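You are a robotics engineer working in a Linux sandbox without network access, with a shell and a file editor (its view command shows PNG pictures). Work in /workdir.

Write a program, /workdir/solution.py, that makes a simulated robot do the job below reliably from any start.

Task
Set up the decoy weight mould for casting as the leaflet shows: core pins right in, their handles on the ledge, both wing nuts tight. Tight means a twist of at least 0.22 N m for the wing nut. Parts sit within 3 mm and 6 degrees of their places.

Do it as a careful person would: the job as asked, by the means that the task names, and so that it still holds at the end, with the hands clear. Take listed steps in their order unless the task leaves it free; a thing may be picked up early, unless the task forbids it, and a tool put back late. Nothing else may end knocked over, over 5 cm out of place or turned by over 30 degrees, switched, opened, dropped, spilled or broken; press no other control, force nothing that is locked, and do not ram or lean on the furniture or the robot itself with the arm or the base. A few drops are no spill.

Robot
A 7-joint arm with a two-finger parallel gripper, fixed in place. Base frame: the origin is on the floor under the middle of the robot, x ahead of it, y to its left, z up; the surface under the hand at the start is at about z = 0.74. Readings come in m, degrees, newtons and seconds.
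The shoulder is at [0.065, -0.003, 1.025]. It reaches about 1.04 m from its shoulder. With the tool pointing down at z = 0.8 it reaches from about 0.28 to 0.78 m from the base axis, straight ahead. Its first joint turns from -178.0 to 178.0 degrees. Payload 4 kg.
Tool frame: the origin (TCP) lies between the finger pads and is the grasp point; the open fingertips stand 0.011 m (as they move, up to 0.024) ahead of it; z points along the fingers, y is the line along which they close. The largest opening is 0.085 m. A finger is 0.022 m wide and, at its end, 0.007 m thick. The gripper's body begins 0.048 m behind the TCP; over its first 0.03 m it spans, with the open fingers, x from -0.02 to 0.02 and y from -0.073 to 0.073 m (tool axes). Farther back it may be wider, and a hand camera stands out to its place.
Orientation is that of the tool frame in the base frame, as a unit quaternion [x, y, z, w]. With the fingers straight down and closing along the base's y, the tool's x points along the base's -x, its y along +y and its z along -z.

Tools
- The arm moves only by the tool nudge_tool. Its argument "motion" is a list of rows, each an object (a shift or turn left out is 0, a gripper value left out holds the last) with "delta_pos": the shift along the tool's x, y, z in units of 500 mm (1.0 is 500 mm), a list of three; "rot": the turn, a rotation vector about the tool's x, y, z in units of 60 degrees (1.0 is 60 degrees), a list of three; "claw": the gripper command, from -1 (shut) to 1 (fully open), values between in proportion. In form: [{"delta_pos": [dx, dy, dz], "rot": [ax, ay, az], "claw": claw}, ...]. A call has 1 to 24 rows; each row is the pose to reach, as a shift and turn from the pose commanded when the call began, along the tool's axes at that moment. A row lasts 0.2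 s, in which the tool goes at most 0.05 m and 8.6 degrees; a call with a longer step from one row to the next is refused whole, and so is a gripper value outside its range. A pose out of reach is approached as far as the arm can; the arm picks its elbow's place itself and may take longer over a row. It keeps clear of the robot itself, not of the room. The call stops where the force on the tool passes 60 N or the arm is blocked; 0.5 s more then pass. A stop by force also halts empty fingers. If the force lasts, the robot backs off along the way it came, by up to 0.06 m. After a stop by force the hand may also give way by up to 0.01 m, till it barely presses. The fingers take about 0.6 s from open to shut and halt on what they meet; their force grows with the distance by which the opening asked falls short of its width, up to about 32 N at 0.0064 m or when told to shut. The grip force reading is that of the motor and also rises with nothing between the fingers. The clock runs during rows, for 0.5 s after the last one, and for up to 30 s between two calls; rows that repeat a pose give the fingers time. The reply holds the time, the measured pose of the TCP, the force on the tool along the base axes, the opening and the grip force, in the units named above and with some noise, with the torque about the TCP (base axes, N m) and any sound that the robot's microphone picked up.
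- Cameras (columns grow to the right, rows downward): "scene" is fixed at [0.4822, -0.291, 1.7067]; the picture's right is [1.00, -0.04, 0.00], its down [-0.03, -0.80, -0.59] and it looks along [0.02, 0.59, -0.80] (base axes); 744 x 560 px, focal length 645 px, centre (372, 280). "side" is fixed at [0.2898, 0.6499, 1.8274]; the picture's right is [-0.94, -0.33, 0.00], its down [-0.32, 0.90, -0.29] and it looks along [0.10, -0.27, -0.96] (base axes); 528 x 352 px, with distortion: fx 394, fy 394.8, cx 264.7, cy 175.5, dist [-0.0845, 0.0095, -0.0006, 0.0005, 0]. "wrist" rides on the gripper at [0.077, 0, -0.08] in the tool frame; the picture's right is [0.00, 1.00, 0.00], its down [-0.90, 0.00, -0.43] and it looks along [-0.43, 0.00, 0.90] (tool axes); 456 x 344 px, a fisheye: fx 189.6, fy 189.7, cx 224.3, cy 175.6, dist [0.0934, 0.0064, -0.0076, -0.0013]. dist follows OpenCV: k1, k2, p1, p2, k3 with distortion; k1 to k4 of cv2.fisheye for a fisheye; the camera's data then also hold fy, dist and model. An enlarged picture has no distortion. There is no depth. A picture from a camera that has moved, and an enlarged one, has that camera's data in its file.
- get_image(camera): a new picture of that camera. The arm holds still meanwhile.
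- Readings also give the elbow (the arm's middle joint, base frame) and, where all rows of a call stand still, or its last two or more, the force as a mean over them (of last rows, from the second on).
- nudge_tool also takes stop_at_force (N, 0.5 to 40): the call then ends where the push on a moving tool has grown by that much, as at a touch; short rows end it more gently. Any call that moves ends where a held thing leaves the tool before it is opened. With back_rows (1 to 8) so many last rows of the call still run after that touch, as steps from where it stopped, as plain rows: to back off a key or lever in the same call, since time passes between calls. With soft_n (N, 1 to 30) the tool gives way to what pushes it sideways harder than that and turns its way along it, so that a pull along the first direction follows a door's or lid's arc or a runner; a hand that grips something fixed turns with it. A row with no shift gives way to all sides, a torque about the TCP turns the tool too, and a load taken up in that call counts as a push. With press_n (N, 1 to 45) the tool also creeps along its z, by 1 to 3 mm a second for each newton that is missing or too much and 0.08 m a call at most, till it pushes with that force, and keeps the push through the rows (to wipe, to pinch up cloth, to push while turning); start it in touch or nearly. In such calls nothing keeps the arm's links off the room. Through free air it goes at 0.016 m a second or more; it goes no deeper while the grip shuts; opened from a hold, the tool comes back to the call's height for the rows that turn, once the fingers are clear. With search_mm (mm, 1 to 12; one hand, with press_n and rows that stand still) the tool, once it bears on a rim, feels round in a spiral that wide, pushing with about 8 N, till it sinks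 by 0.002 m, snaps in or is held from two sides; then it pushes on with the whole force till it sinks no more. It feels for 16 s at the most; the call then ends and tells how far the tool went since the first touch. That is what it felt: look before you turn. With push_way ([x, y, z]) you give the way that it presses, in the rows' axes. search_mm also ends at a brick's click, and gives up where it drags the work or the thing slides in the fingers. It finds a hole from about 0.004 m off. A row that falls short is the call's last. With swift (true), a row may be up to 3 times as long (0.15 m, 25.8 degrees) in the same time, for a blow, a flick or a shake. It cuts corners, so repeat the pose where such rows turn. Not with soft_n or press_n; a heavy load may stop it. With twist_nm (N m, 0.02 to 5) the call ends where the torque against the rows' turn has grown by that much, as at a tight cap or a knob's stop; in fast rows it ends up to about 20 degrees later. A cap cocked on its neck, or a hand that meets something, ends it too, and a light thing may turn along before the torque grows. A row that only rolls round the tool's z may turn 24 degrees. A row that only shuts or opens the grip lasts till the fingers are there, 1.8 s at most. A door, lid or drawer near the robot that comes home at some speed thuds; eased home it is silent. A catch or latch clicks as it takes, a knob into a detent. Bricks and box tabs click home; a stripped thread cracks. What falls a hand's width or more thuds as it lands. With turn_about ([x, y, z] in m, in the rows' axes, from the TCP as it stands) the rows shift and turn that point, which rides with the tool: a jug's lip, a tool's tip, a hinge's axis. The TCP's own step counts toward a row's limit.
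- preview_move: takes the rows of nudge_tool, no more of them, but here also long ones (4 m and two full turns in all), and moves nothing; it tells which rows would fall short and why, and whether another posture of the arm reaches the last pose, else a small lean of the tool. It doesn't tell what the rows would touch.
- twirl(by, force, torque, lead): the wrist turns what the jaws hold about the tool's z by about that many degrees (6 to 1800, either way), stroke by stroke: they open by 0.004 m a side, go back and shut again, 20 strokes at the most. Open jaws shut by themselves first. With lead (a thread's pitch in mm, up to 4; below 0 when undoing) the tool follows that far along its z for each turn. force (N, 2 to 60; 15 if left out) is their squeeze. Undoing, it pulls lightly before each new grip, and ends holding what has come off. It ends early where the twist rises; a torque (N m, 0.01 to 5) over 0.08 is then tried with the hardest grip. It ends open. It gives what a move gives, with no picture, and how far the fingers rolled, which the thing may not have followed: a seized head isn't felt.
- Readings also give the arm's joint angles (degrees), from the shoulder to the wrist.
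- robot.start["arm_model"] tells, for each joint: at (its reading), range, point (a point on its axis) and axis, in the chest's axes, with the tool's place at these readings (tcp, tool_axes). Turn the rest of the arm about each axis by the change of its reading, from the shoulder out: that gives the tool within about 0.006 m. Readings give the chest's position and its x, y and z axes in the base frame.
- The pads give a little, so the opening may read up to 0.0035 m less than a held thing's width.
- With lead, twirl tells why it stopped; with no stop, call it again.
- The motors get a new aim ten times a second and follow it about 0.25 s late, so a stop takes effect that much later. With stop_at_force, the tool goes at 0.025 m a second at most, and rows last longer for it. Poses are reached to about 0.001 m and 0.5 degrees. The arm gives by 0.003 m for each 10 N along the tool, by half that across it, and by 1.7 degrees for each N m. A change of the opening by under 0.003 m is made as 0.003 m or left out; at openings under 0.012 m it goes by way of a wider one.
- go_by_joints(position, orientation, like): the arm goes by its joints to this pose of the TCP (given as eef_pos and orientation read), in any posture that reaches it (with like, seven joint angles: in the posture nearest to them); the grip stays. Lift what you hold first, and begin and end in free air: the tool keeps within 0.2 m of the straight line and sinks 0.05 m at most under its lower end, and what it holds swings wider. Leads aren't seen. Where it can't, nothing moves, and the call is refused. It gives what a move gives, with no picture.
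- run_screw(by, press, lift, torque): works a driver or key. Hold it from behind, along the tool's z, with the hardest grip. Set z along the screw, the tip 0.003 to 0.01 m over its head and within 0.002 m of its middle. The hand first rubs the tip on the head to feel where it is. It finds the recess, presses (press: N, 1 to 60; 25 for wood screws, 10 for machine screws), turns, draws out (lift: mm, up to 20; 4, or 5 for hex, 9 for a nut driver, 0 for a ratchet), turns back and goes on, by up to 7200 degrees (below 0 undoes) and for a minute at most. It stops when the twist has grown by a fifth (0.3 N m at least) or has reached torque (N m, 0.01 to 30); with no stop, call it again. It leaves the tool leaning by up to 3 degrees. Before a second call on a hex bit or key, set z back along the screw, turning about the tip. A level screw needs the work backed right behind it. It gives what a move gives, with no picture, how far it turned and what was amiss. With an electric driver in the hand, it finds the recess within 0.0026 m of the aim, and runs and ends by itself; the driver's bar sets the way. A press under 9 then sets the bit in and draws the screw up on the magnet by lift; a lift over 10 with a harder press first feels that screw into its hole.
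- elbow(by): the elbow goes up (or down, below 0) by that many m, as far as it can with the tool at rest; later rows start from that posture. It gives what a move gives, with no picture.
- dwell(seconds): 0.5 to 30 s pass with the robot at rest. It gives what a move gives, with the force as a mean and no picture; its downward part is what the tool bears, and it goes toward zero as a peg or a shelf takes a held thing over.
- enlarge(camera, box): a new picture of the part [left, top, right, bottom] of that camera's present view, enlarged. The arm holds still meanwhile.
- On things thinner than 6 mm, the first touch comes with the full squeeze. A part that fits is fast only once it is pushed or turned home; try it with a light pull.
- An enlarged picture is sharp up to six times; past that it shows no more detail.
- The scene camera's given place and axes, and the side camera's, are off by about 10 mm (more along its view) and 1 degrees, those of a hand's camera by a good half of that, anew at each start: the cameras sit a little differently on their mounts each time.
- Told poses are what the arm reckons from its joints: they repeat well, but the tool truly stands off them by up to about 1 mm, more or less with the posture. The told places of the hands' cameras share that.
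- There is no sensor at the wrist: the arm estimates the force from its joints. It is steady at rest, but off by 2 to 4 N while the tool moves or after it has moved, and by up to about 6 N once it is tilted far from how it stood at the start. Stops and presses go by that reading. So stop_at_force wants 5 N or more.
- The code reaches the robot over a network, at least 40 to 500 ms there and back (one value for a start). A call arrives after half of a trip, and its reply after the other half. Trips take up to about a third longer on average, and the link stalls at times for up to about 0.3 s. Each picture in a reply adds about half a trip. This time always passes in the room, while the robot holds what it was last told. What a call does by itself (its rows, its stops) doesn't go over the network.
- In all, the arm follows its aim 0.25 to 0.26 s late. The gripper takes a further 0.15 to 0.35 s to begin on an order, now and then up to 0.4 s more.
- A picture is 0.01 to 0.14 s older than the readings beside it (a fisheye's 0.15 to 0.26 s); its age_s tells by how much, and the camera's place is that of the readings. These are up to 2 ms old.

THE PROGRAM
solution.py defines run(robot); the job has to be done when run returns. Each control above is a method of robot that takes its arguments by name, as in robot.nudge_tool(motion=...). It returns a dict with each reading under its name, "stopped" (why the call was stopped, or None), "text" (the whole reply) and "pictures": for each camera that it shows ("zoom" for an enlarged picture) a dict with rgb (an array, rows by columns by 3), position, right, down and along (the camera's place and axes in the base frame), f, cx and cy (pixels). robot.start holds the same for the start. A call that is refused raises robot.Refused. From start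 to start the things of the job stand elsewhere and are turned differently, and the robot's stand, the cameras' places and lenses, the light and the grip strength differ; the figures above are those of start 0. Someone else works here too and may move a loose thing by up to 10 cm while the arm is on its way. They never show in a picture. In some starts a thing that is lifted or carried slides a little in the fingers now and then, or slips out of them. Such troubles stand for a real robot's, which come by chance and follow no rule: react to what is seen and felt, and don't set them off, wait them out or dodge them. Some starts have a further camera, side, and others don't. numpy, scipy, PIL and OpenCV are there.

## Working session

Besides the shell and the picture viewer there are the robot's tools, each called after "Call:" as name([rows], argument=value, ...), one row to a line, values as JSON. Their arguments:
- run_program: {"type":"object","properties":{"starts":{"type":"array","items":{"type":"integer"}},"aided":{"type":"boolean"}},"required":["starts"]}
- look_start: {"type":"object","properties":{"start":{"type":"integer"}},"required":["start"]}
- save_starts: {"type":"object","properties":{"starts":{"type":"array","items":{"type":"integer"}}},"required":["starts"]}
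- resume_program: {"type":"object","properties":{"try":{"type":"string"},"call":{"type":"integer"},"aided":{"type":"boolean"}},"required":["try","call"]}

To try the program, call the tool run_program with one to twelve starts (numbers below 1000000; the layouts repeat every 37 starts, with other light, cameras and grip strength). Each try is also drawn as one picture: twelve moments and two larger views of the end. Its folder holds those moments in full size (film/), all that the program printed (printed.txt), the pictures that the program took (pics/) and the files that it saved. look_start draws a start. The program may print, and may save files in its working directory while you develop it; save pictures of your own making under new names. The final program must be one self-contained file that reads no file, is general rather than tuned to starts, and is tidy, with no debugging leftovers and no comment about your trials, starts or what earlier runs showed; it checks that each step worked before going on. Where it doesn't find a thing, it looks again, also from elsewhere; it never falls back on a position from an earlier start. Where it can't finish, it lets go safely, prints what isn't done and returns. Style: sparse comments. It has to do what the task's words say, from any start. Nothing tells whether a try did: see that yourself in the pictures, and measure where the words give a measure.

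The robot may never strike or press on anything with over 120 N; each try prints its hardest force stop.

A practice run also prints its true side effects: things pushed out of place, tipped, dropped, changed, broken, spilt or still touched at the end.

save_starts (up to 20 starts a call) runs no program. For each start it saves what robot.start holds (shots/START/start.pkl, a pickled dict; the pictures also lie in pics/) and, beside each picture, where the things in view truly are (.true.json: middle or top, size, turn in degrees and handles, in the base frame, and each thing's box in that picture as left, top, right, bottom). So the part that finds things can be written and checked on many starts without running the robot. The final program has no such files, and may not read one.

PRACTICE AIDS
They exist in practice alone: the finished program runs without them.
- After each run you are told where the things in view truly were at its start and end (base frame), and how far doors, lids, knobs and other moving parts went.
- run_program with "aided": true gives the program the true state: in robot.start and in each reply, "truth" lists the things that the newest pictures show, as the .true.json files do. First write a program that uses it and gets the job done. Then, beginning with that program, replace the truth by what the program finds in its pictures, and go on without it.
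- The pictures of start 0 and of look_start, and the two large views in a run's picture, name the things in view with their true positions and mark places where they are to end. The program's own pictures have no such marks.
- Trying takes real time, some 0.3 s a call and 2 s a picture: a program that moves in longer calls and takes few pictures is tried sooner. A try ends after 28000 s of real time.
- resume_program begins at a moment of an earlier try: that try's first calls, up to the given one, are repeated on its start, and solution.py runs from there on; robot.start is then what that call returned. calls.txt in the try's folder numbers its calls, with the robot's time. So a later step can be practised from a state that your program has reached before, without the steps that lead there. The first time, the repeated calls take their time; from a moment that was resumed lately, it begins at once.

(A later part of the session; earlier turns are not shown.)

View /workdir/m1.png

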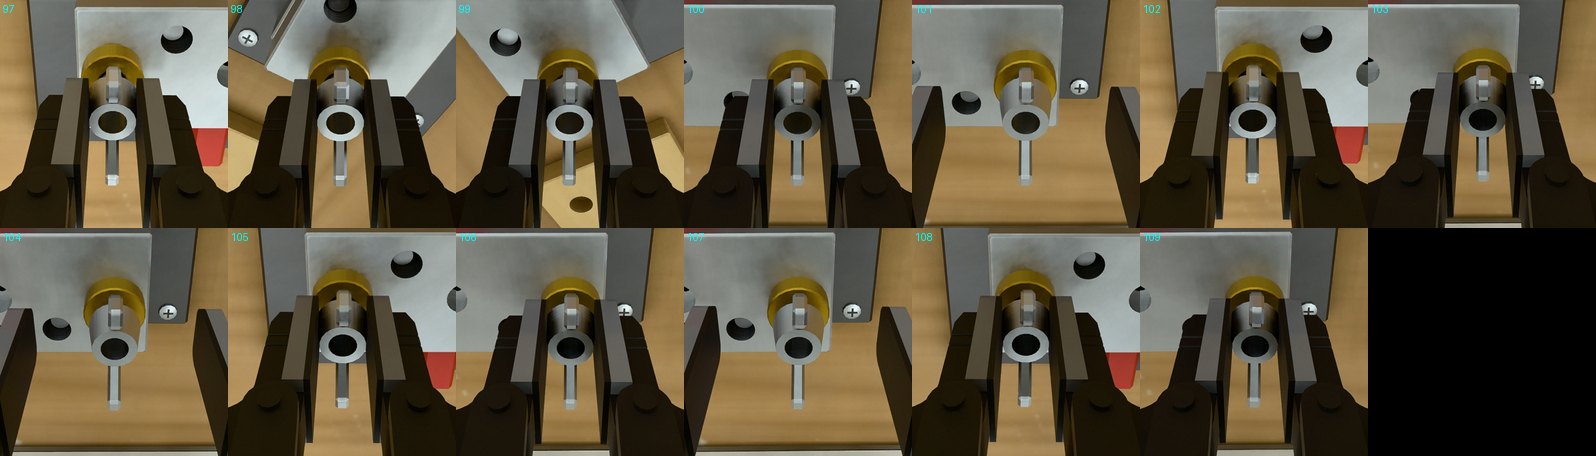

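```bash
cd /workdir && ls && ls src dev && wc -l src/*.py
```

```text
base0.py
build.py
dev
m1.png
m2.png
mont.py
pics
runs
shots
solution.py
src
start0
dev:
dbg.py
e1.py
e2.py
e3.py
e4.py
ef.py
log.sh
m10.py
m5.py
m6.py
m7.py
m8.py
m9.py
meas1.py
meas2.py
meas3.py
meas4.py
meas5.py
resume.py
sol.py
t_base.py
t_fit.py
t_leaf.py
t_show.py
t_spot.py
tools.py

src:
a_head.py
b_view.py
c_things.py
d_spot.py
e_arm.py
f_room.py
g_cell.py
h_job.py
  103 src/a_head.py
  141 src/b_view.py
  200 src/c_things.py
  145 src/d_spot.py
   99 src/e_arm.py
   70 src/f_room.py
  266 src/g_cell.py
  155 src/h_job.py
 1179 total
```

```bash
cd /workdir && cat src/a_head.py src/b_view.py
```

```text
"""Sets up the decoy weight mould: guide pins, core pins, top, collars, wing nuts, pouring cups."""
import itertools

import cv2
import numpy as np
from scipy.optimize import least_squares
from scipy.spatial.transform import Rotation

EX, EY, EZ = np.eye(3)
PAIR = np.array([-1.0, 1.0])
DEG = np.pi / 180

# Robot, in m. Hand measures are in the tool frame.
SHOULDER = np.array([0.06, 0.0, 1.025])
UPPER_ARM, FOREARM, HAND = 0.4208, 0.3143, 0.3095
REACH = 0.730
OPEN = 0.085
CAM_AT = np.array([0.077, 0.0, -0.08])
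CAM_AXES = Rotation.from_matrix([[0, -0.9027, -0.4304], [1, 0, 0], [0, -0.4304, 0.9027]]).as_matrix()
BENCH = 0.74

# Mould, from the middle of the lower half's face: x along it, y away from the ledge.
FACE = 0.026
PIN_HOLES = np.array([[-0.070, 0.014, 0], [0.070, -0.014, 0]])
STUDS = np.array([[-0.092, 0, 0], [0.092, 0, 0]])
STUD_TOP = 0.038
CAVITIES = np.array([[x, 0, 0] for x in (-0.048, -0.016, 0.016, 0.048)])
TOP_THICK = 0.022


class Trouble(Exception):
    pass


def wrap(angle, period=2 * np.pi):
    return (angle + period / 2) % period - period / 2


def unit(v):
    return v / max(np.linalg.norm(v), 1e-12)


def turn(vector):
    return Rotation.from_rotvec(vector).as_matrix()


def rotvec(R):
    return Rotation.from_matrix(R).as_rotvec()


def heading(angle):
    return np.array([np.cos(angle), np.sin(angle), 0.0])


def bearing(v):
    return np.arctan2(v[1], v[0])


def apart(a, b):
    return np.hypot(a[0] - b[0], a[1] - b[1])


def swing(a, b):
    """The smallest rotation vector that takes direction a to direction b."""
    axis = np.cross(a, b)
    return unit(axis) * np.arctan2(np.linalg.norm(axis), np.dot(a, b))


class Pose:
    def __init__(self, p, R=None):
        self.p = np.array(p, float)
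        self.R = np.eye(3) if R is None else R

    def __call__(self, points):
        return np.asarray(points) @ self.R.T + self.p

    def __mul__(self, other):
        return Pose(self(other.p), self.R @ other.R)

    def inv(self):
        return Pose(-self.p @ self.R, self.R.T)

    def local(self, points):
        return (np.asarray(points) - self.p) @ self.R

    def shifted(self, by):
        return Pose(self.p + by, self.R)

    def nudged(self, x):
        return Pose(self.p + x[:3], turn(x[3:6]) @ self.R)


def between(a, b, share):
    return a.nudged(np.r_[b.p - a.p, rotvec(b.R @ a.R.T)] * share)


def flat(p, yaw=0.0):
    return Pose(p, turn(yaw * EZ))


def downward(yaw, lean=(0, 0, 0)):
    """Tool axes with the fingers down and the camera's side towards yaw, then leant."""
    return turn(np.array(lean, float)) @ turn(yaw * EZ) @ np.diag([1.0, -1.0, -1.0])
class View:
    """An undistorted picture; fix corrects the camera's told pose."""

    def __init__(self, picture, fix=None):
        self.rgb = np.ascontiguousarray(picture['rgb'][..., :3], np.uint8)
        self.f = picture['f']
        self.c = np.array([picture['cx'], picture['cy']]) - 0.5
        self.p0 = np.array(picture['position'], float)
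        self.R0 = Rotation.from_matrix(np.array([picture[k] for k in ('right', 'down', 'along')]).T).as_matrix()
        self.tool = Pose(self.p0, self.R0) * Pose(CAM_AT, CAM_AXES).inv()
        self.edges = cv2.GaussianBlur(16 * np.sqrt(self.rgb.astype(np.float32) + 4), (0, 0), 0.8)
        self.correct(np.zeros(6) if fix is None else fix)

    def correct(self, fix):
        self.fix = fix
        self.cam = Pose(self.p0, self.R0) * Pose(fix[:3], turn(fix[3:6]))

    def px(self, points):
        q = self.cam.local(points)
        return q[..., :2] / np.maximum(q[..., 2:], 1e-3) * self.f + self.c

    def ray(self, uv):
        return unit(self.cam.R @ np.append((np.asarray(uv) - self.c) / self.f, 1))

    def hit(self, uv, z):
        d = self.ray(uv)
        return self.cam.p + d * (z - self.cam.p[2]) / min(d[2], -0.05)

    def inside(self, uv, margin=0):
        return ((uv >= margin) & (uv <= np.array(self.rgb.shape[1::-1]) - 1 - margin)).all(-1)

    def sample(self, image, uv):
        uv = np.clip(uv, -9999, 9999).astype(np.float32)
        grid = uv if uv.ndim == 3 else uv[:, None]
        out = cv2.remap(image, grid, None, cv2.INTER_LINEAR, borderMode=cv2.BORDER_REPLICATE)
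        return out if uv.ndim == 3 else out[:, 0]

    def seek(self, uv, normal, span):
        """Offset along each normal to the strongest nearby edge, and its strength."""
        t = np.arange(-span - 1, span + 1.01, 0.5)
        profile = self.sample(self.edges, uv[:, None] + t[None, :, None] * normal[:, None])
        slope = np.linalg.norm(profile[:, 2:] - profile[:, :-2], axis=2)
        t = t[1:-1]
        i = np.argmax((slope * np.exp(-0.5 * (t / span) ** 2))[:, 1:-1], 1) + 1
        a, b, c = (slope[np.arange(len(i)), i + k] for k in (-1, 0, 1))
        offset = t[i] + 0.5 * np.clip(0.5 * (a - c) / np.minimum(a - 2 * b + c, -1e-6), -1, 1)
        return offset, b * (self.inside(uv, 2) & (b >= a) & (b >= c))


class Plan:
    """A view as seen from straight above, true for things at the middle's height."""

    def __init__(self, view, middle, half, step):
        n = int(half / step)
        self.step, self.corner = step, np.array(middle) - [n * step, n * step, 0]
        x, y = np.meshgrid(np.arange(2 * n + 1), np.arange(2 * n + 1))
        self.view, self.uv = view, view.px(self.point(x, y))
        self.seen = view.inside(self.uv)

    def point(self, column, row):
        return self.corner + self.step * np.stack([column, row, 0 * row], -1)

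    def of(self, image):
        return self.view.sample(image, self.uv)


# An outline is an array of rows: a point on an edge, then the edge's direction.
def arc(centre, r, n=32, start=0.0, end=2 * np.pi, ry=None):
    a = start + (np.arange(n) + 0.5) / n * (end - start)
    ry = r if ry is None else ry
    return np.c_[centre + np.c_[r * np.cos(a), ry * np.sin(a), 0 * a], -r * np.sin(a), ry * np.cos(a), 0 * a]


def segment(a, b, n=12):
    a, b = np.array(a, float), np.array(b, float)
    return np.c_[a + np.outer((np.arange(n) + 0.5) / n, b - a), np.tile(b - a, (n, 1))]


def placed(outline, pose):
    return np.c_[pose(outline[:, :3]), outline[:, 3:] @ pose.R.T]


def traced(view, outline):
    uv = view.px(outline[:, :3])
    along = view.px(outline[:, :3] + 1e-3 * outline[:, 3:]) - uv
    along /= np.linalg.norm(along, axis=1, keepdims=True) + 1e-12
    return uv, np.c_[along[:, 1], -along[:, 0]]


def fit_edges(views, outlines, sigma, spans=(8, 6, 4, 3, 2, 2), start=None):
    """Finds x so that outlines(x), one per view, lie on edges. Gives x and the share that does."""
    sigma = np.array(sigma, float)
    x = np.zeros(len(sigma)) if start is None else np.array(start, float)
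    free = np.nonzero(sigma)[0]
    for span in spans:
        traces = [traced(v, o) for v, o in zip(views, outlines(x))]
        found = [v.seek(uv, normal, span) for v, (uv, normal) in zip(views, traces)]
        visible = np.concatenate([v.inside(uv, 2) for v, (uv, _) in zip(views, traces)])
        uv, normal = (np.vstack(a) for a in zip(*traces))
        offset, strength = (np.concatenate(a) for a in zip(*found))
        J = np.zeros((len(uv), len(free)))
        for column, i in enumerate(free):
            moved = np.vstack([v.px(o[:, :3]) for v, o in zip(views, outlines(x + 1e-5 * np.eye(len(x))[i]))])
            J[:, column] = ((moved - uv) * normal).sum(1) * sigma[i] / 1e-5
        trust, rest = np.clip(strength / 4 - 0.75, 0, 1), offset
        for k in range(6):
            w = trust / (1 + (rest / max(0.5, 0.5 * span * 0.7 ** k)) ** 2) ** 2
            step = np.linalg.solve(J.T @ (J * w[:, None]) + np.eye(len(free)),
                                   J.T @ (w * offset) - x[free] / sigma[free])
            rest = offset - J @ step
        x[free] += step * sigma[free]
    outlines(x)
    return x, float((trust * (np.abs(rest) < 1.2)).sum() / max(visible.sum(), 0.3 * len(visible)))


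def fit_pose(views, outline, pose, sigma, spans=(8, 6, 4, 3, 2, 2)):
    """outline(eye) gives a thing's edges, in its own frame, as seen from the point eye."""
    shapes = [outline(pose.local(v.cam.p)) for v in views]
    x, share = fit_edges(views, lambda x: [placed(s, pose.nudged(x)) for s in shapes], sigma, spans)
    return pose.nudged(x), share


def slide(view, outline, span):
    """The shift in pixels, up to span each way, that lays an outline best on edges."""
    uv, normal = traced(view, outline)
    gx, gy = (cv2.Sobel(view.edges, -1, *d, scale=0.125) for d in ((1, 0), (0, 1)))
    votes = np.zeros((2 * span + 1, 2 * span + 1), np.float32)
    for centre, (nx, ny) in zip(uv[view.inside(uv)], normal[view.inside(uv)]):
        a, b = (cv2.getRectSubPix(g[..., 1].copy(), votes.shape, tuple(centre)) for g in (gx, gy))
        votes += np.minimum(np.abs(a * nx + b * ny), 8)
    return np.array(cv2.minMaxLoc(cv2.GaussianBlur(votes, (0, 0), 1.5))[3]) - span


def snap(view, outline, pose, sigma, reach):
    """Like fit_pose, for a thing that may be as far as reach (m) from the pose, at the same height."""
    edges = placed(outline(pose.local(view.cam.p)), pose)
    if not len(edges):
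        return pose, 0.0
    middle = edges[:, :3].mean(0)
    shift = slide(view, edges, int(reach * view.f / np.linalg.norm(middle - view.cam.p)) + 2)
    return fit_pose([view], outline, pose.shifted(view.hit(view.px(middle) + shift, middle[2]) - middle), sigma)
```

```bash
cd /workdir && cat src/c_things.py
```

```text
class Solid:
    """A box, or with taper a cone's stump about z, whose radius grows by that much for each m of height."""

    def __init__(self, pose, half, taper=None):
        self.pose, self.half, self.taper = pose, np.array(half), taper

    def at(self, pose):
        return Solid(pose * self.pose, self.half, self.taper)

    def distance(self, points):
        q = self.pose.local(points)
        d = np.abs(q) - self.half
        if self.taper is not None:
            d[..., 0] = np.hypot(q[..., 0], q[..., 1]) - self.half[0] - self.taper * q[..., 2].clip(*self.half[2] * PAIR)
            d[..., 1] = -1
        return np.linalg.norm(np.maximum(d, 0), axis=-1) + np.minimum(d.max(-1), 0)

    def balls(self):
        """Spheres (x, y, z, radius) that fill it."""
        r = max(self.half.min(), 0.0025)
        steps = [np.linspace(r - h, h - r, int(2 * (h - r) / r + 1.9)) if h > r else [0] for h in self.half]
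        centres = self.pose(list(itertools.product(*steps)))
        return np.c_[centres, np.full(len(centres), 1.15 * r)]

    def flanks(self, eye, n=8):
        """The two straight edges that a round solid shows to the eye."""
        e = self.pose.local(eye)
        cosine = (self.half[0] + self.taper * e[2]) / max(np.hypot(*e[:2]), 1e-6)
        if abs(cosine) > 0.9:
            return np.zeros((0, 6))
        ends = [[(self.half[0] + self.taper * z) * heading(bearing(e) + a) + z * EZ for z in self.half[2] * PAIR]
                for a in np.arccos(cosine) * PAIR]
        return placed(np.vstack([segment(a, b, n) for a, b in ends]), self.pose)


def box(x, y, z0, z1, at=(0, 0)):
    return Solid(Pose([*at, (z0 + z1) / 2]), [x, y, (z1 - z0) / 2])


def cone(r0, r1, z0, z1, at=(0, 0)):
    return Solid(Pose([*at, (z0 + z1) / 2]), [(r0 + r1) / 2, (r0 + r1) / 2, (z1 - z0) / 2], (r1 - r0) / (z1 - z0))


def circles(*sizes, n=24):
    return np.vstack([arc(z * EZ, r, n) for r, z in sizes])


def polyline(corners, step):
    return np.vstack([segment(a, b, int(np.linalg.norm(np.subtract(b, a)) / step) + 1)
                      for a, b in zip(corners, corners[1:])])


def frame(x, y, z, step):
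    return polyline([[x, y, z], [-x, y, z], [-x, -y, z], [x, -y, z], [x, y, z]], step)


def unhidden(edges, eye, solids):
    """The edges that no solid hides from the eye."""
    way = eye - edges[:, :3]
    way /= np.linalg.norm(way, axis=1, keepdims=True)
    rays = edges[:, None, :3] + way[:, None] * np.geomspace(0.001, 0.07, 22)[:, None]
    free = np.ones(len(edges), bool)
    for solid in solids:
        free[free] = solid.distance(rays[free]).min(1) > -0.0002
    return edges[free]


def lying(height, tilt=90):
    return Pose(height * EZ, turn(tilt * DEG * EY))


class Thing:
    """A thing on the bench. Its origin lies under its middle as it stands upright.

    rests: the ways that it can lie, each with the angle after which it looks alike, and the marks that it
    then shows as (colour, points). holds: where the fingers take it, its width there, and how far the
    fingertips pass that point.
    """
    name, count, solids, rests, rims = '', 0, [], [], np.zeros((0, 6))
    round, axis, size, height = True, 0, 0.0, 0.0

    def __init__(self, pose, rest=0, score=0.0):
        self.pose, self.rest, self.score = pose, rest, score
        self.done = False

    def shape(self):
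        return [solid.at(self.pose) for solid in self.solids]

    def middle(self):
        return self.pose(self.height / 2 * EZ)

    def outline(self, eye):
        flanks = [solid.flanks(eye) for solid in self.solids if solid.taper is not None]
        return unhidden(np.vstack([self.rims] + flanks), eye, self.solids)


class Pin(Thing):
    name, count, size, height = 'guide pin', 2, 0.005, 0.032
    solids = [cone(0.0049, 0.0049, 0.0012, 0.0308)]
    rims = circles((0.0037, 0.032), (0.0049, 0.0308), (0.0049, 0.0012), (0.0037, 0))
    holds = 0.025 * EZ, 0.0098, 0.006
    rests = [(Pose([0, 0, 0]), 0, [('grey', circles((0.0022, 0.032), n=6)), ('-grey', circles((0.008, 0.032), n=12))]),
             (lying(0.0049), 180, [('grey', segment([-0.0049, 0, 0.003], [-0.0049, 0, 0.029], 10)),
                                   ('-grey', np.vstack([segment([0, 0, z], [0, 0, z + 0.006], 3) for z in (-0.01, 0.036)])),
                                   ('-grey', np.vstack([segment([0, y, 0], [0, y, 0.032], 5) for y in 0.009 * PAIR]))])]


class Core(Thing):
    name, count, size, height, round, axis = 'core pin', 4, 0.02, 0.016, False, 1
    solids = [box(0.008, 0.018, 0.002, 0.014), box(0.006, 0.016, 0, 0.016),
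              cone(0.0025, 0.0025, 0.018, 0.073).at(Pose(0.008 * EZ, turn(-90 * DEG * EX)))]
    rims = np.vstack([frame(0.006, 0.016, 0.016, 0.003), frame(0.008, 0.018, 0.014, 0.003), frame(0.008, 0.018, 0.002, 0.003)])
    holds = 0.008 * EZ, 0.016, 0.005
    rests = [(Pose([0, 0, 0]), 360, [('red', frame(0.005, 0.015, 0.015, 0.005)), ('-red', frame(0.013, 0.023, 0.01, 0.008)),
                                     ('steel', segment([0, 0.024, 0.009], [0, 0.068, 0.009]))])]


class Top(Thing):
    name, count, size, height, round = 'mould top', 1, 0.06, TOP_THICK, False
    solids = [box(0.105, 0.026, 0, TOP_THICK)]
    rims = np.vstack([frame(0.1046, 0.0257, TOP_THICK, 0.006)]
                     + [arc(hole + TOP_THICK * EZ, r, 20) for holes, r in
                        ((PIN_HOLES, 0.0053), (STUDS, 0.0047), (CAVITIES, 0.0062)) for hole in holes])
    holds = 0.017 * EZ, 0.052, 0.006
    rests = [(Pose([0, 0, 0]), 180, [('grey', frame(0.101, 0.022, TOP_THICK, 0.015)),
                                     ('-grey', frame(0.11, 0.031, TOP_THICK, 0.015))])]


class Collar(Thing):
    name, count, size, height = 'brass collar', 2, 0.011, 0.008
    solids = [cone(0.011, 0.011, 0.0004, 0.0076)]
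    rims = circles((0.0052, 0.008), (0.0108, 0.0078), (0.011, 0.0004), n=32)
    holds = 0.004 * EZ, 0.022, 0.003
    rests = [(Pose([0, 0, 0]), 0, [('brass', circles((0.0082, 0.008), n=12)), ('-brass', circles((0.016, 0.005), n=12))])]


class Nut(Thing):
    name, count, size, height, round = 'wing nut', 2, 0.018, 0.02, False
    solids = [cone(0.0085, 0.007, 0, 0.012), box(0.0155, 0.002, 0.006, 0.0115)] + [
        box(0.003, 0.001, 0.013, 0.019, (x, 0)) for x in 0.0165 * PAIR]
    wing = [(0.008, 0.0037), (0.0155, 0.0065), (0.0196, 0.014), (0.0183, 0.0193), (0.014, 0.02), (0.0075, 0.0123)]
    rims = circles((0.007, 0.012), (0.00425, 0.012), (0.0085, 0))
    holds = 0.006 * EZ, 0.016, 0.0045
    rests = [(Pose([0, 0, 0]), 180, [('steel', circles((0.0056, 0.012), n=10)), ('-steel', circles((0.0015, 0.012), n=3)),
                                     ('-steel', np.vstack([arc(0.012 * EZ, 0.012, 4, a, a + 2) for a in (0.57, 3.71)])),
                                     ('steel', np.array([[x, 0, 0.0197] for x in (-0.017, -0.015, 0.015, 0.017)]))])]

    def outline(self, eye):
        wings = [polyline([[s * r, y, z] for r, z in self.wing[first:]], 0.002) for s in PAIR
                 for y, first in ((np.sign(eye[1]) * 0.0019, 0), (-np.sign(eye[1]) * 0.0017, 2))]
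        return np.vstack([Thing.outline(self, eye), unhidden(np.vstack(wings), eye, self.solids[:1])])


class Cup(Thing):
    name, count, size, height = 'pouring cup', 4, 0.013, 0.03
    solids = [cone(0.0058, 0.0058, 0, 0.008), cone(0.011, 0.0131, 0.008, 0.03)]
    rims = circles((0.0131, 0.03), (0.0111, 0.03), (0.011, 0.008), (0.0058, 0), n=32)
    holds = 0.024 * EZ, 0.0255, 0.007
    rests = [(Pose([0, 0, 0]), 0, [('copper', circles((0.005, 0.03), (0.0105, 0.03), n=12)),
                                   ('-copper', circles((0.017, 0.027), n=16))]),
             (lying(0.0103, 84.5), 360, [('copper', np.array([[0, y, z] for y in (-0.008, 0, 0.008) for z in (0.011, 0.019, 0.027)])),
                                         ('copper', segment([0, -0.005, 0.002], [0, 0.005, 0.002], 3)),
                                         ('-copper', np.array([[0, y, z] for y in 0.012 * PAIR for z in (0, 0.002)])),
                                         ('-copper', np.vstack([segment([0, y, 0.01], [0, y, 0.03], 3) for y in 0.017 * PAIR]))])]


class Block(Thing):
    name, count, size, height, round = 'pin block', 1, 0.06, 0.013, False
    solids = [box(0.1, 0.0425, 0, 0.013)]
    rims = frame(0.1, 0.0425, 0.013, 0.006)
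    rests = [(Pose([0, 0, 0]), 180, [('pale', frame(0.096, 0.038, 0.013, 0.015)), ('-pale', frame(0.105, 0.047, 0.013, 0.015))])]


class Base(Thing):
    """The mould's lower half; its origin is the middle of its face."""
    solids = [box(0.13, 0.0565, -FACE, -0.018, (0, -0.0155)), box(0.105, 0.026, -0.018, 0),
              box(0.066, 0.0195, -0.018, -0.008, (0, -0.0465))] + [cone(0.004, 0.004, 0, STUD_TOP, s[:2]) for s in STUDS]
    rims = np.vstack([arc(hole, 0.0051, 24) for hole in PIN_HOLES] + [arc(s + STUD_TOP * EZ, 0.003, 16) for s in STUDS]
                     + [arc([x, y, -0.0165], 0.00435, 12) for x in 0.119 * PAIR for y in (-0.061, 0.033)]
                     + [arc(c, r, 8, -1.1, 1.1, 0.017) for c in CAVITIES for r in 0.011 * PAIR])

    def outline(self, eye):
        edges = [self.rims]
        for s in PAIR:
            if s * eye[0] < 0.09:
                edges += [segment([s * 0.1046, -0.023, 0], [s * 0.1046, 0.023, 0], 10),
                          segment([s * 0.13, -0.068, -0.0194], [s * 0.13, 0.037, -0.0194], 10)]
            if s * eye[1] < 0.015:
                edges += [segment([-0.1, s * 0.0257, 0], [0.1, s * 0.0257, 0], 30)]
        return np.vstack(edges)


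class Leaflet(Thing):
    """Its origin is the middle of its foot."""
    half, slant = 0.21, 0.297 * np.array([0, np.sin(30 * DEG), np.cos(30 * DEG)])
    solids = [Solid(Pose(slant / 2, turn(-30 * DEG * EX)) * Pose([0, 0.03, 0]), [0.215, 0.034, 0.152]),
              box(0.215, 0.11, -0.005, 0.005, (0, 0.11))]


KINDS = Top, Block, Core, Cup, Collar, Nut, Pin
```

```bash
cd /workdir && cat src/d_spot.py src/e_arm.py src/f_room.py
```

```text
def tones(view):
    """Log brightness and two log colour ratios of a view."""
    r, g, b = cv2.split(np.log(cv2.GaussianBlur(view.rgb.astype(np.float32), (0, 0), 0.7) + 8))
    return cv2.merge([(r + g) / 2, r - g, g - b])


def rectangle(size, step, yaw, x0, x1, y0, y1):
    x, y = np.meshgrid(*[(np.arange(size) - size // 2) * step] * 2)
    u, v = x * np.cos(yaw) + y * np.sin(yaw), y * np.cos(yaw) - x * np.sin(yaw)
    inner = np.minimum(np.minimum(u - x0, x1 - u), np.minimum(v - y0, y1 - v))
    return np.clip(inner / step + 0.5, 0, 1).astype(np.float32)


def spot_base(view, middle, half, step, yaws):
    """Best match of a bright bar on a dark plate on wood: score and the mould's pose."""
    plan = Plan(view, middle, half, step)
    tone = plan.of(tones(view))
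    light, warm = tone[..., 0], tone[..., 1] + tone[..., 2]
    size, best = 2 * int(0.17 / step) + 1, (-np.inf, None)
    for yaw in yaws:
        bar = rectangle(size, step, yaw, -0.105, 0.105, -0.026, 0.026)
        plate = rectangle(size, step, yaw, -0.13, 0.13, -0.072, 0.041)
        around = rectangle(size, step, yaw, -0.145, 0.145, -0.087, 0.056)
        bar, plate, around = (m / m.sum() for m in (bar, plate - bar, around - plate))

        def mean(image, mask):
            return cv2.filter2D(image, -1, mask)

        score = np.minimum(mean(light, bar - plate), mean(light, around - plate) + 0.2)
        score = np.minimum(score, np.minimum(mean(warm, around - plate), mean(warm, around - bar))) + 0.3 * score
        score[mean(plan.seen.astype(np.float32), plate) < 0.8] = -9
        _, top, _, (column, row) = cv2.minMaxLoc(score)
        if top > best[0]:
            best = top, flat(plan.point(column, row), yaw)
    return best


def pads_outline(width):
    tip, edges = fingertip(width), []
    for s in (-1, 1):
        y0, y1, z0, z1 = s * (width / 2 + 0.0015), s * (width / 2 + 0.00657), tip - 0.03755, tip - 0.0035
        edges += [segment([0.011, y, z0 + 0.001], [0.011, y, z1 - 0.001], 16) for y in (y0, y1)]
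        edges += [segment([0.011, y0, z], [0.011, y1, z], 8)[1:-1] for z in (z0, z1)]
    return np.vstack(edges)


def spot_leaflet(view, mould):
    """The pose of the middle of the leaflet's foot, from its white margin."""
    tone = tones(view)
    white = cv2.GaussianBlur(np.clip(tone[..., 0] - tone[..., 1] - np.abs(tone[..., 2]), 4, 6), (0, 0), 1)

    def rim(inset):
        low, high = inset / 0.297 * Leaflet.slant, 0.7 * Leaflet.slant
        x = (Leaflet.half - inset) * EX
        return np.vstack([segment(low - x, low + x, 16), segment(low - x, high - x, 7), segment(low + x, high + x, 7)])

    x, y = np.meshgrid(np.arange(-0.3, 0.3, 0.008), np.arange(0.06, 0.42, 0.006))
    feet = mould(np.c_[x.ravel(), y.ravel(), np.full(x.size, -FACE)])
    best = -np.inf, None
    for yaw in bearing(mould.R[:, 0]) + np.arange(-45, 46, 2) * DEG:
        inner, outer = (view.sample(white, view.px(feet[:, None] + flat([0, 0, 0], yaw)(rim(d)[:, :3])))
                        for d in (0.008, -0.008))
        score = np.minimum(inner - outer, 0.8).mean(1)
        if score.max() > best[0]:
            best = score.max(), flat(feet[score.argmax()], yaw)
    pose, _ = fit_pose([view], lambda eye: rim(0), best[1], [0.01, 0.01, 0, 0, 0, 0.03], (5, 4, 3, 2))
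    return best[0], pose


def colours(view, grey):
    """How much each pixel has of each colour, from 0 to 1. grey is the tone of bare metal."""
    light, red, yellow = cv2.split(tones(view) - grey)
    wood = (np.abs(red - 0.27) < 0.08) & (np.abs(yellow - 0.44) < 0.1)
    light -= np.percentile(light[wood], 40) if wood.sum() > 100 else np.median(light)

    def over(value, limit, width):
        return np.clip((value - limit) / width + 0.5, 0, 1)

    tint = np.abs(red) + np.abs(yellow)
    maps = {'grey': over(-tint, -0.22, 0.2) * over(light, -1.3, 0.3),
            'steel': over(-tint, -0.42, 0.25) * over(light, -0.7, 0.3),
            'red': over(red, 0.62, 0.2) * over(0.55 * red - yellow, 0, 0.2),
            'copper': over(red, 0.43, 0.12) * over(yellow - 0.5 * red, 0, 0.2),
            'brass': over(yellow + 0.6 * np.clip(light, -1, 0.5) - red, 0.45, 0.14) * over(-red, -0.4, 0.1),
            'pale': over(0.3 * light - red, -0.18, 0.08) * over(yellow, 0.22, 0.1) * over(-yellow, -0.55, 0.1),
            'wood': over(-np.abs(red - 0.26), -0.14, 0.05) * over(-np.abs(yellow - 0.5), -0.22, 0.05) * over(light, -0.9, 0.2)}
    return {**maps, **{'-' + name: 1 - image for name, image in maps.items()}}


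def marked(view, maps, marks, pose, shifts, least=0.45):
    """The shifts of the pose at which the marks have their colours, and how well they do."""
    worst, total = np.ones(len(shifts)), np.zeros(len(shifts))
    for colour, points in marks:
        if not len(shifts):
            break
        uv = view.px(shifts[:, None] + pose(points[:, :3]))
        seen = view.inside(uv)
        share = (view.sample(maps[colour], uv) * seen).sum(1) / np.maximum(seen.sum(1), 0.6 * len(points))
        good = share >= least
        shifts, worst, total = shifts[good], np.minimum(worst, share)[good], (total + share)[good]
    return shifts, (worst + total / len(marks)) / 2


def spot(view, maps, kind, index, level, middle, half):
    """Things of a kind that, by their colours, lie in that way and at that level."""
    rest, period, marks = kind.rests[index]
    x, y = np.meshgrid(*[np.arange(-half, half, 0.003 if kind.size > 0.05 else 0.0012)] * 2)
    grid = np.c_[x.ravel() + middle[0], y.ravel() + middle[1], np.full(x.size, level)]
    colour, points = marks[0]
    centre = rest(points[:, :3].mean(0))
    blur = int(np.clip(1.4 * kind.size * view.f / np.linalg.norm(view.cam.p - middle), 6, 40))
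    near = cv2.blur(maps[colour], (blur, blur))
    uv = view.px(grid + centre[2] * EZ)
    seen = view.inside(uv, 4)
    column, row = uv[seen].astype(int).T
    places = grid[seen][near[row, column] > 0.15]
    found = []
    for yaw in np.arange(0, max(period, 1), 3 if kind in (Top, Block, Core) else 12) * DEG:
        pose = flat([0, 0, 0], yaw) * rest.shifted(-centre * [1, 1, 0])
        shifts, scores = marked(view, maps, marks, pose, places[::len(places) // 6000 + 1])
        found += [(score, *shift, yaw) for shift, score in zip(shifts, scores)]
    found, things = np.array(found).reshape(-1, 5), []
    while len(found) and len(things) < 10:
        best = found[found[:, 0].argmax()]
        close = np.hypot(*(found[:, 1:3] - best[1:3]).T) < max(1.3 * kind.size, 0.017)
        ties = found[close & (found[:, 0] > best[0] - 0.02)]
        turns = wrap(ties[:, 4] - best[4], max(period, 1) * DEG)
        pose = flat(ties[:, 1:4].mean(0), best[4] + turns[np.abs(turns) < 0.5].mean())
        things.append(kind(pose * rest.shifted(-centre * [1, 1, 0]), index, best[0]))
        found = found[~close]
    return things


def hidden(point, eye, solids, margin):
    ray = point + np.linspace(0, 1, 80)[:, None] * (eye - point)
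    return any(solid.distance(ray).min() < margin for solid in solids)


def rate(thing, view, maps):
    """Lays the thing on the view's edges and scores it by edges and colours."""
    turning = 0.06 if thing.rests[thing.rest][1] else 0
    thing.pose, share = snap(view, thing.outline, thing.pose, [0.002, 0.002, 0, 0, 0, turning], 0.003)
    _, score = marked(view, maps, thing.rests[thing.rest][2], thing.pose, np.zeros((1, 3)), 0)
    thing.score = score[0] + share
    thing.parts = score[0], share  #DBG
def fingertip(width):
    """How far the fingertips stand ahead of the TCP at this opening."""
    return np.sqrt(0.05715 ** 2 - (width / 2 - 0.0052) ** 2) - 0.0331


def wrist_of(pose):
    return pose.p - HAND * pose.R[:, 2]


def attitude(pose):
    """The tool's lean, and its roll from having the camera face away from the robot."""
    lean = swing(-EZ, pose.R[:, 2])
    return lean, wrap(bearing(turn(-lean) @ pose.R[:, 0]) - bearing(wrist_of(pose) - SHOULDER))


def reachable(pose, reach=REACH):
    out = wrist_of(pose) - SHOULDER
    d = np.linalg.norm(out)
    if not 0.255 < d < reach or np.hypot(*out[:2]) < 0.17:
        return False
    droop = np.arccos((d * d + FOREARM ** 2 - UPPER_ARM ** 2) / (2 * d * FOREARM))
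    forearm = turn(droop * unit(np.cross(EZ, out))) @ out / d
    return forearm @ pose.R[:, 2] > np.cos(112 * DEG)


class Arm:
    """Motion and pictures. Poses are in the frame in which the hand camera's place is told."""

    def __init__(self, robot):
        self.robot = robot
        self.lens = robot.start['pictures']['wrist']
        self.fix = np.zeros(6)
        self.bias, self.offsets = np.zeros(3), []
        self.read(robot.start)
        self.claw = 1.0 if self.width > 0.08 else -1.0
        self.note(View(self.lens))

    def read(self, reply):
        self.reply = reply
        self.pose = Pose(np.array(reply['eef_pos']) - self.bias, Rotation.from_quat(reply['orientation']).as_matrix())
        self.width = reply['gripper_width']
        self.force = np.array(reply.get('mean force', reply['wrist_force']))
        self.stopped = reply['stopped']
        _STATE['t'] = reply['t']  #DBG
        return reply

    def note(self, view):
        self.offsets.append(np.array(self.reply['eef_pos']) - view.tool.p)
        self.bias = np.median(self.offsets, 0)
        self.pose = view.tool

    def call(self, name, **arguments):
        _STATE['calls'] += 1  #DBG
        self.last = getattr(self.robot, name)(**arguments); return self.last  #DBG
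        return getattr(self.robot, name)(**arguments)

    def rows(self, poses, **options):
        """Runs through the poses; gives False if the arm was stopped."""
        origin = self.pose
        for first in range(0, len(poses), 24):
            steps = [origin.inv() * pose for pose in poses[first:first + 24]]
            motion = [{'delta_pos': (s.p / 0.5).tolist(), 'rot': (rotvec(s.R) / (60 * DEG)).tolist(),
                       'claw': self.claw} for s in steps]
            self.read(self.call('nudge_tool', motion=motion, **options))
            origin = poses[first + len(steps) - 1]
            dbg('rows', len(steps), options or '', 'to', origin.p, 'err', np.round((self.pose.p - origin.p) * 1e3, 1), np.round(rotvec(self.pose.R @ origin.R.T) / DEG, 1), 'F', self.force, 'T', np.array(self.reply['ft_torque']), 'w', self.width, 'q', np.round(self.reply['joint angles']).astype(int)[[2, 3, 5, 6]], self.stopped or '', [l for l in self.reply['text'].split('\n') if not l.startswith(('t:', 'eef', 'orient', 'wrist_f', 'ft_', 'grip', 'joint', 'elbow', 'chest', 'mean', 'stopped'))] or '')  #DBG
            if self.stopped:
                return False
        return True

    def line(self, goal, step=0.04, rest=0, **options):
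        start = self.pose
        n = int(max(np.linalg.norm(goal.p - start.p) / step, np.linalg.norm(rotvec(goal.R @ start.R.T)) / (8 * DEG))) + 1
        return self.rows([between(start, goal, (i + 1) / n) for i in range(n)] + [goal] * rest, **options)

    def set_claw(self, width):
        self.claw = float(np.clip(2 * width / OPEN - 1, -1, 1))

    def grip(self, width):
        self.set_claw(width)
        self.rows([self.pose] * 3)

    def picture(self, camera, box):
        box = [int(round(float(b))) for b in box]
        return self.call('enlarge', camera=camera, box=box)['pictures']['zoom']

    def look(self, point, half):
        """An enlarged hand-camera view of about half (m) to each side of the point."""
        q = (self.pose * Pose(CAM_AT, CAM_AXES) * Pose(self.fix[:3], turn(self.fix[3:]))).local(point)
        angle = np.arctan2(np.hypot(*q[:2]), q[2])
        radius = angle * (1 + sum(k * angle ** (2 * i + 2) for i, k in enumerate(self.lens['dist'])))
        centre = np.array([self.lens['cx'], self.lens['cy']]) + self.lens['f'] * radius * unit(q[:2])
        size = np.array(self.lens['rgb'].shape[1::-1])
        side = np.clip(self.lens['f'] * np.arctan2(half, np.linalg.norm(q)), 34, 150)
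        centre = np.clip(centre, side, size - side)
        view = View(self.picture('wrist', np.r_[centre - side, centre + side]), self.fix)
        self.note(view)
        dbg_view(view, point=np.array(point), half=half, width=self.width)  #DBG
        return view
def hand_balls(width):
    """Spheres (x, y, z, radius) that fill the hand at this opening."""
    tip, y = fingertip(width), width / 2
    balls = [(0, 0, -0.075, 0.027), (-0.038, 0, -0.125, 0.024), (0.08, 0, -0.095, 0.027), (0, 0, -HAND, 0.06)]
    balls += [(0, 0, z, 0.04) for z in (-0.11, -0.15, -0.19, -0.24)]
    for s in (-1, 1):
        balls += [(x, s * (y + 0.0033), tip - z, 0.0033) for x in (-0.0078, 0, 0.0078) for z in (0.0033, 0.009)]
        balls += [(x, s * (y + 0.006), tip - z, 0.006) for x in (-0.006, 0, 0.006) for z in (0.015, 0.025, 0.035)]
        balls += [(x, s * (y + 0.018), tip - 0.052, 0.014) for x in (-0.006, 0.006)]
        balls += [(0, s * 0.052, -0.065, 0.021), (0.058, s * 0.025, -0.16, 0.028)]
    return np.array(balls)


def fingers(tool, width):
    """The fingers as solids, for what they hide."""
    tip, y = fingertip(width), width / 2
    return [part.at(tool) for s in PAIR for part in (box(0.0115, 0.004, tip - 0.04, tip, (0, s * (y + 0.0035))),
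                                                     box(0.0115, 0.007, tip - 0.04, tip - 0.01, (0, s * (y + 0.007))),
                                                     box(0.02, 0.018, -0.07, tip - 0.037, (0, s * (y + 0.016))))]


def clearance(poses, balls, solids, floor=-1.0):
    """The least gap, at each pose, between the spheres and the solids or the floor."""
    points = np.stack([pose(balls[:, :3]) for pose in poses])
    gap = points[..., 2] - floor
    for solid in solids:
        gap = np.minimum(gap, solid.distance(points))
    return (gap - balls[:, 3]).min(1)


def within_reach(pose):
    """The pose, moved towards or away from the robot just as far as the arm needs."""
    out = wrist_of(pose) - SHOULDER
    r = np.hypot(*out[:2])
    limits = np.sqrt(np.maximum(np.array([0.265, REACH + 0.002]) ** 2 - out[2] ** 2, 0.18 ** 2))
    return pose.shifted((np.clip(r, *limits) - r) * heading(bearing(out)))


def route(start, goal, roll, height, bow):
    """Rows up to the height, round the robot with an inward bow, and down to the goal."""
    (lean0, _), (lean1, roll1) = attitude(start), attitude(goal)
    a, b = start.p - SHOULDER, goal.p - SHOULDER
    yaw0 = bearing(wrist_of(start) - SHOULDER) + roll
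    yaw1 = yaw0 + roll1 - roll + wrap(bearing(wrist_of(goal) - SHOULDER) - bearing(wrist_of(start) - SHOULDER))
    low = [max(height, pose.p[2]) for pose in (start, goal)]

    def across(t):
        r = np.hypot(*a[:2]) * (1 - t) + np.hypot(*b[:2]) * t - bow * np.sin(np.pi * t) ** 0.5
        p = SHOULDER + r * heading(bearing(a) + t * wrap(bearing(b) - bearing(a)))
        p[2] = low[0] + t * (low[1] - low[0])
        return within_reach(Pose(p, downward(yaw0 + t * (yaw1 - yaw0), lean0 + t * (lean1 - lean0))))

    def rows_for(first, last, step=0.04):
        return max(np.linalg.norm(last.p - first.p) / step, np.linalg.norm(rotvec(last.R @ first.R.T)) / (8 * DEG))

    t = np.linspace(0, 1, 25)
    samples = [across(x) for x in t]
    cost = np.cumsum([0] + [rows_for(p, q) + 1e-6 for p, q in zip(samples, samples[1:])])
    n = int(cost[-1] * 1.05) + 1
    corners = [across(x) for x in np.interp(np.linspace(0, cost[-1], n + 1), cost, t)] + [goal]
    poses = []
    for i, corner in enumerate(corners):
        last = poses[-1] if poses else start
        upright = i in (0, len(corners) - 1)
        count = rows_for(last, corner, 0.025 if upright else 0.042)
        if not upright or count > 0.1 or i:
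            poses += [last] * bool(i and upright and count > 0.1)
            poses += [between(last, corner, k / int(count + 1)) for k in range(1, int(count + 2))]
            poses += [corner] * (i == 0)
    return poses
```

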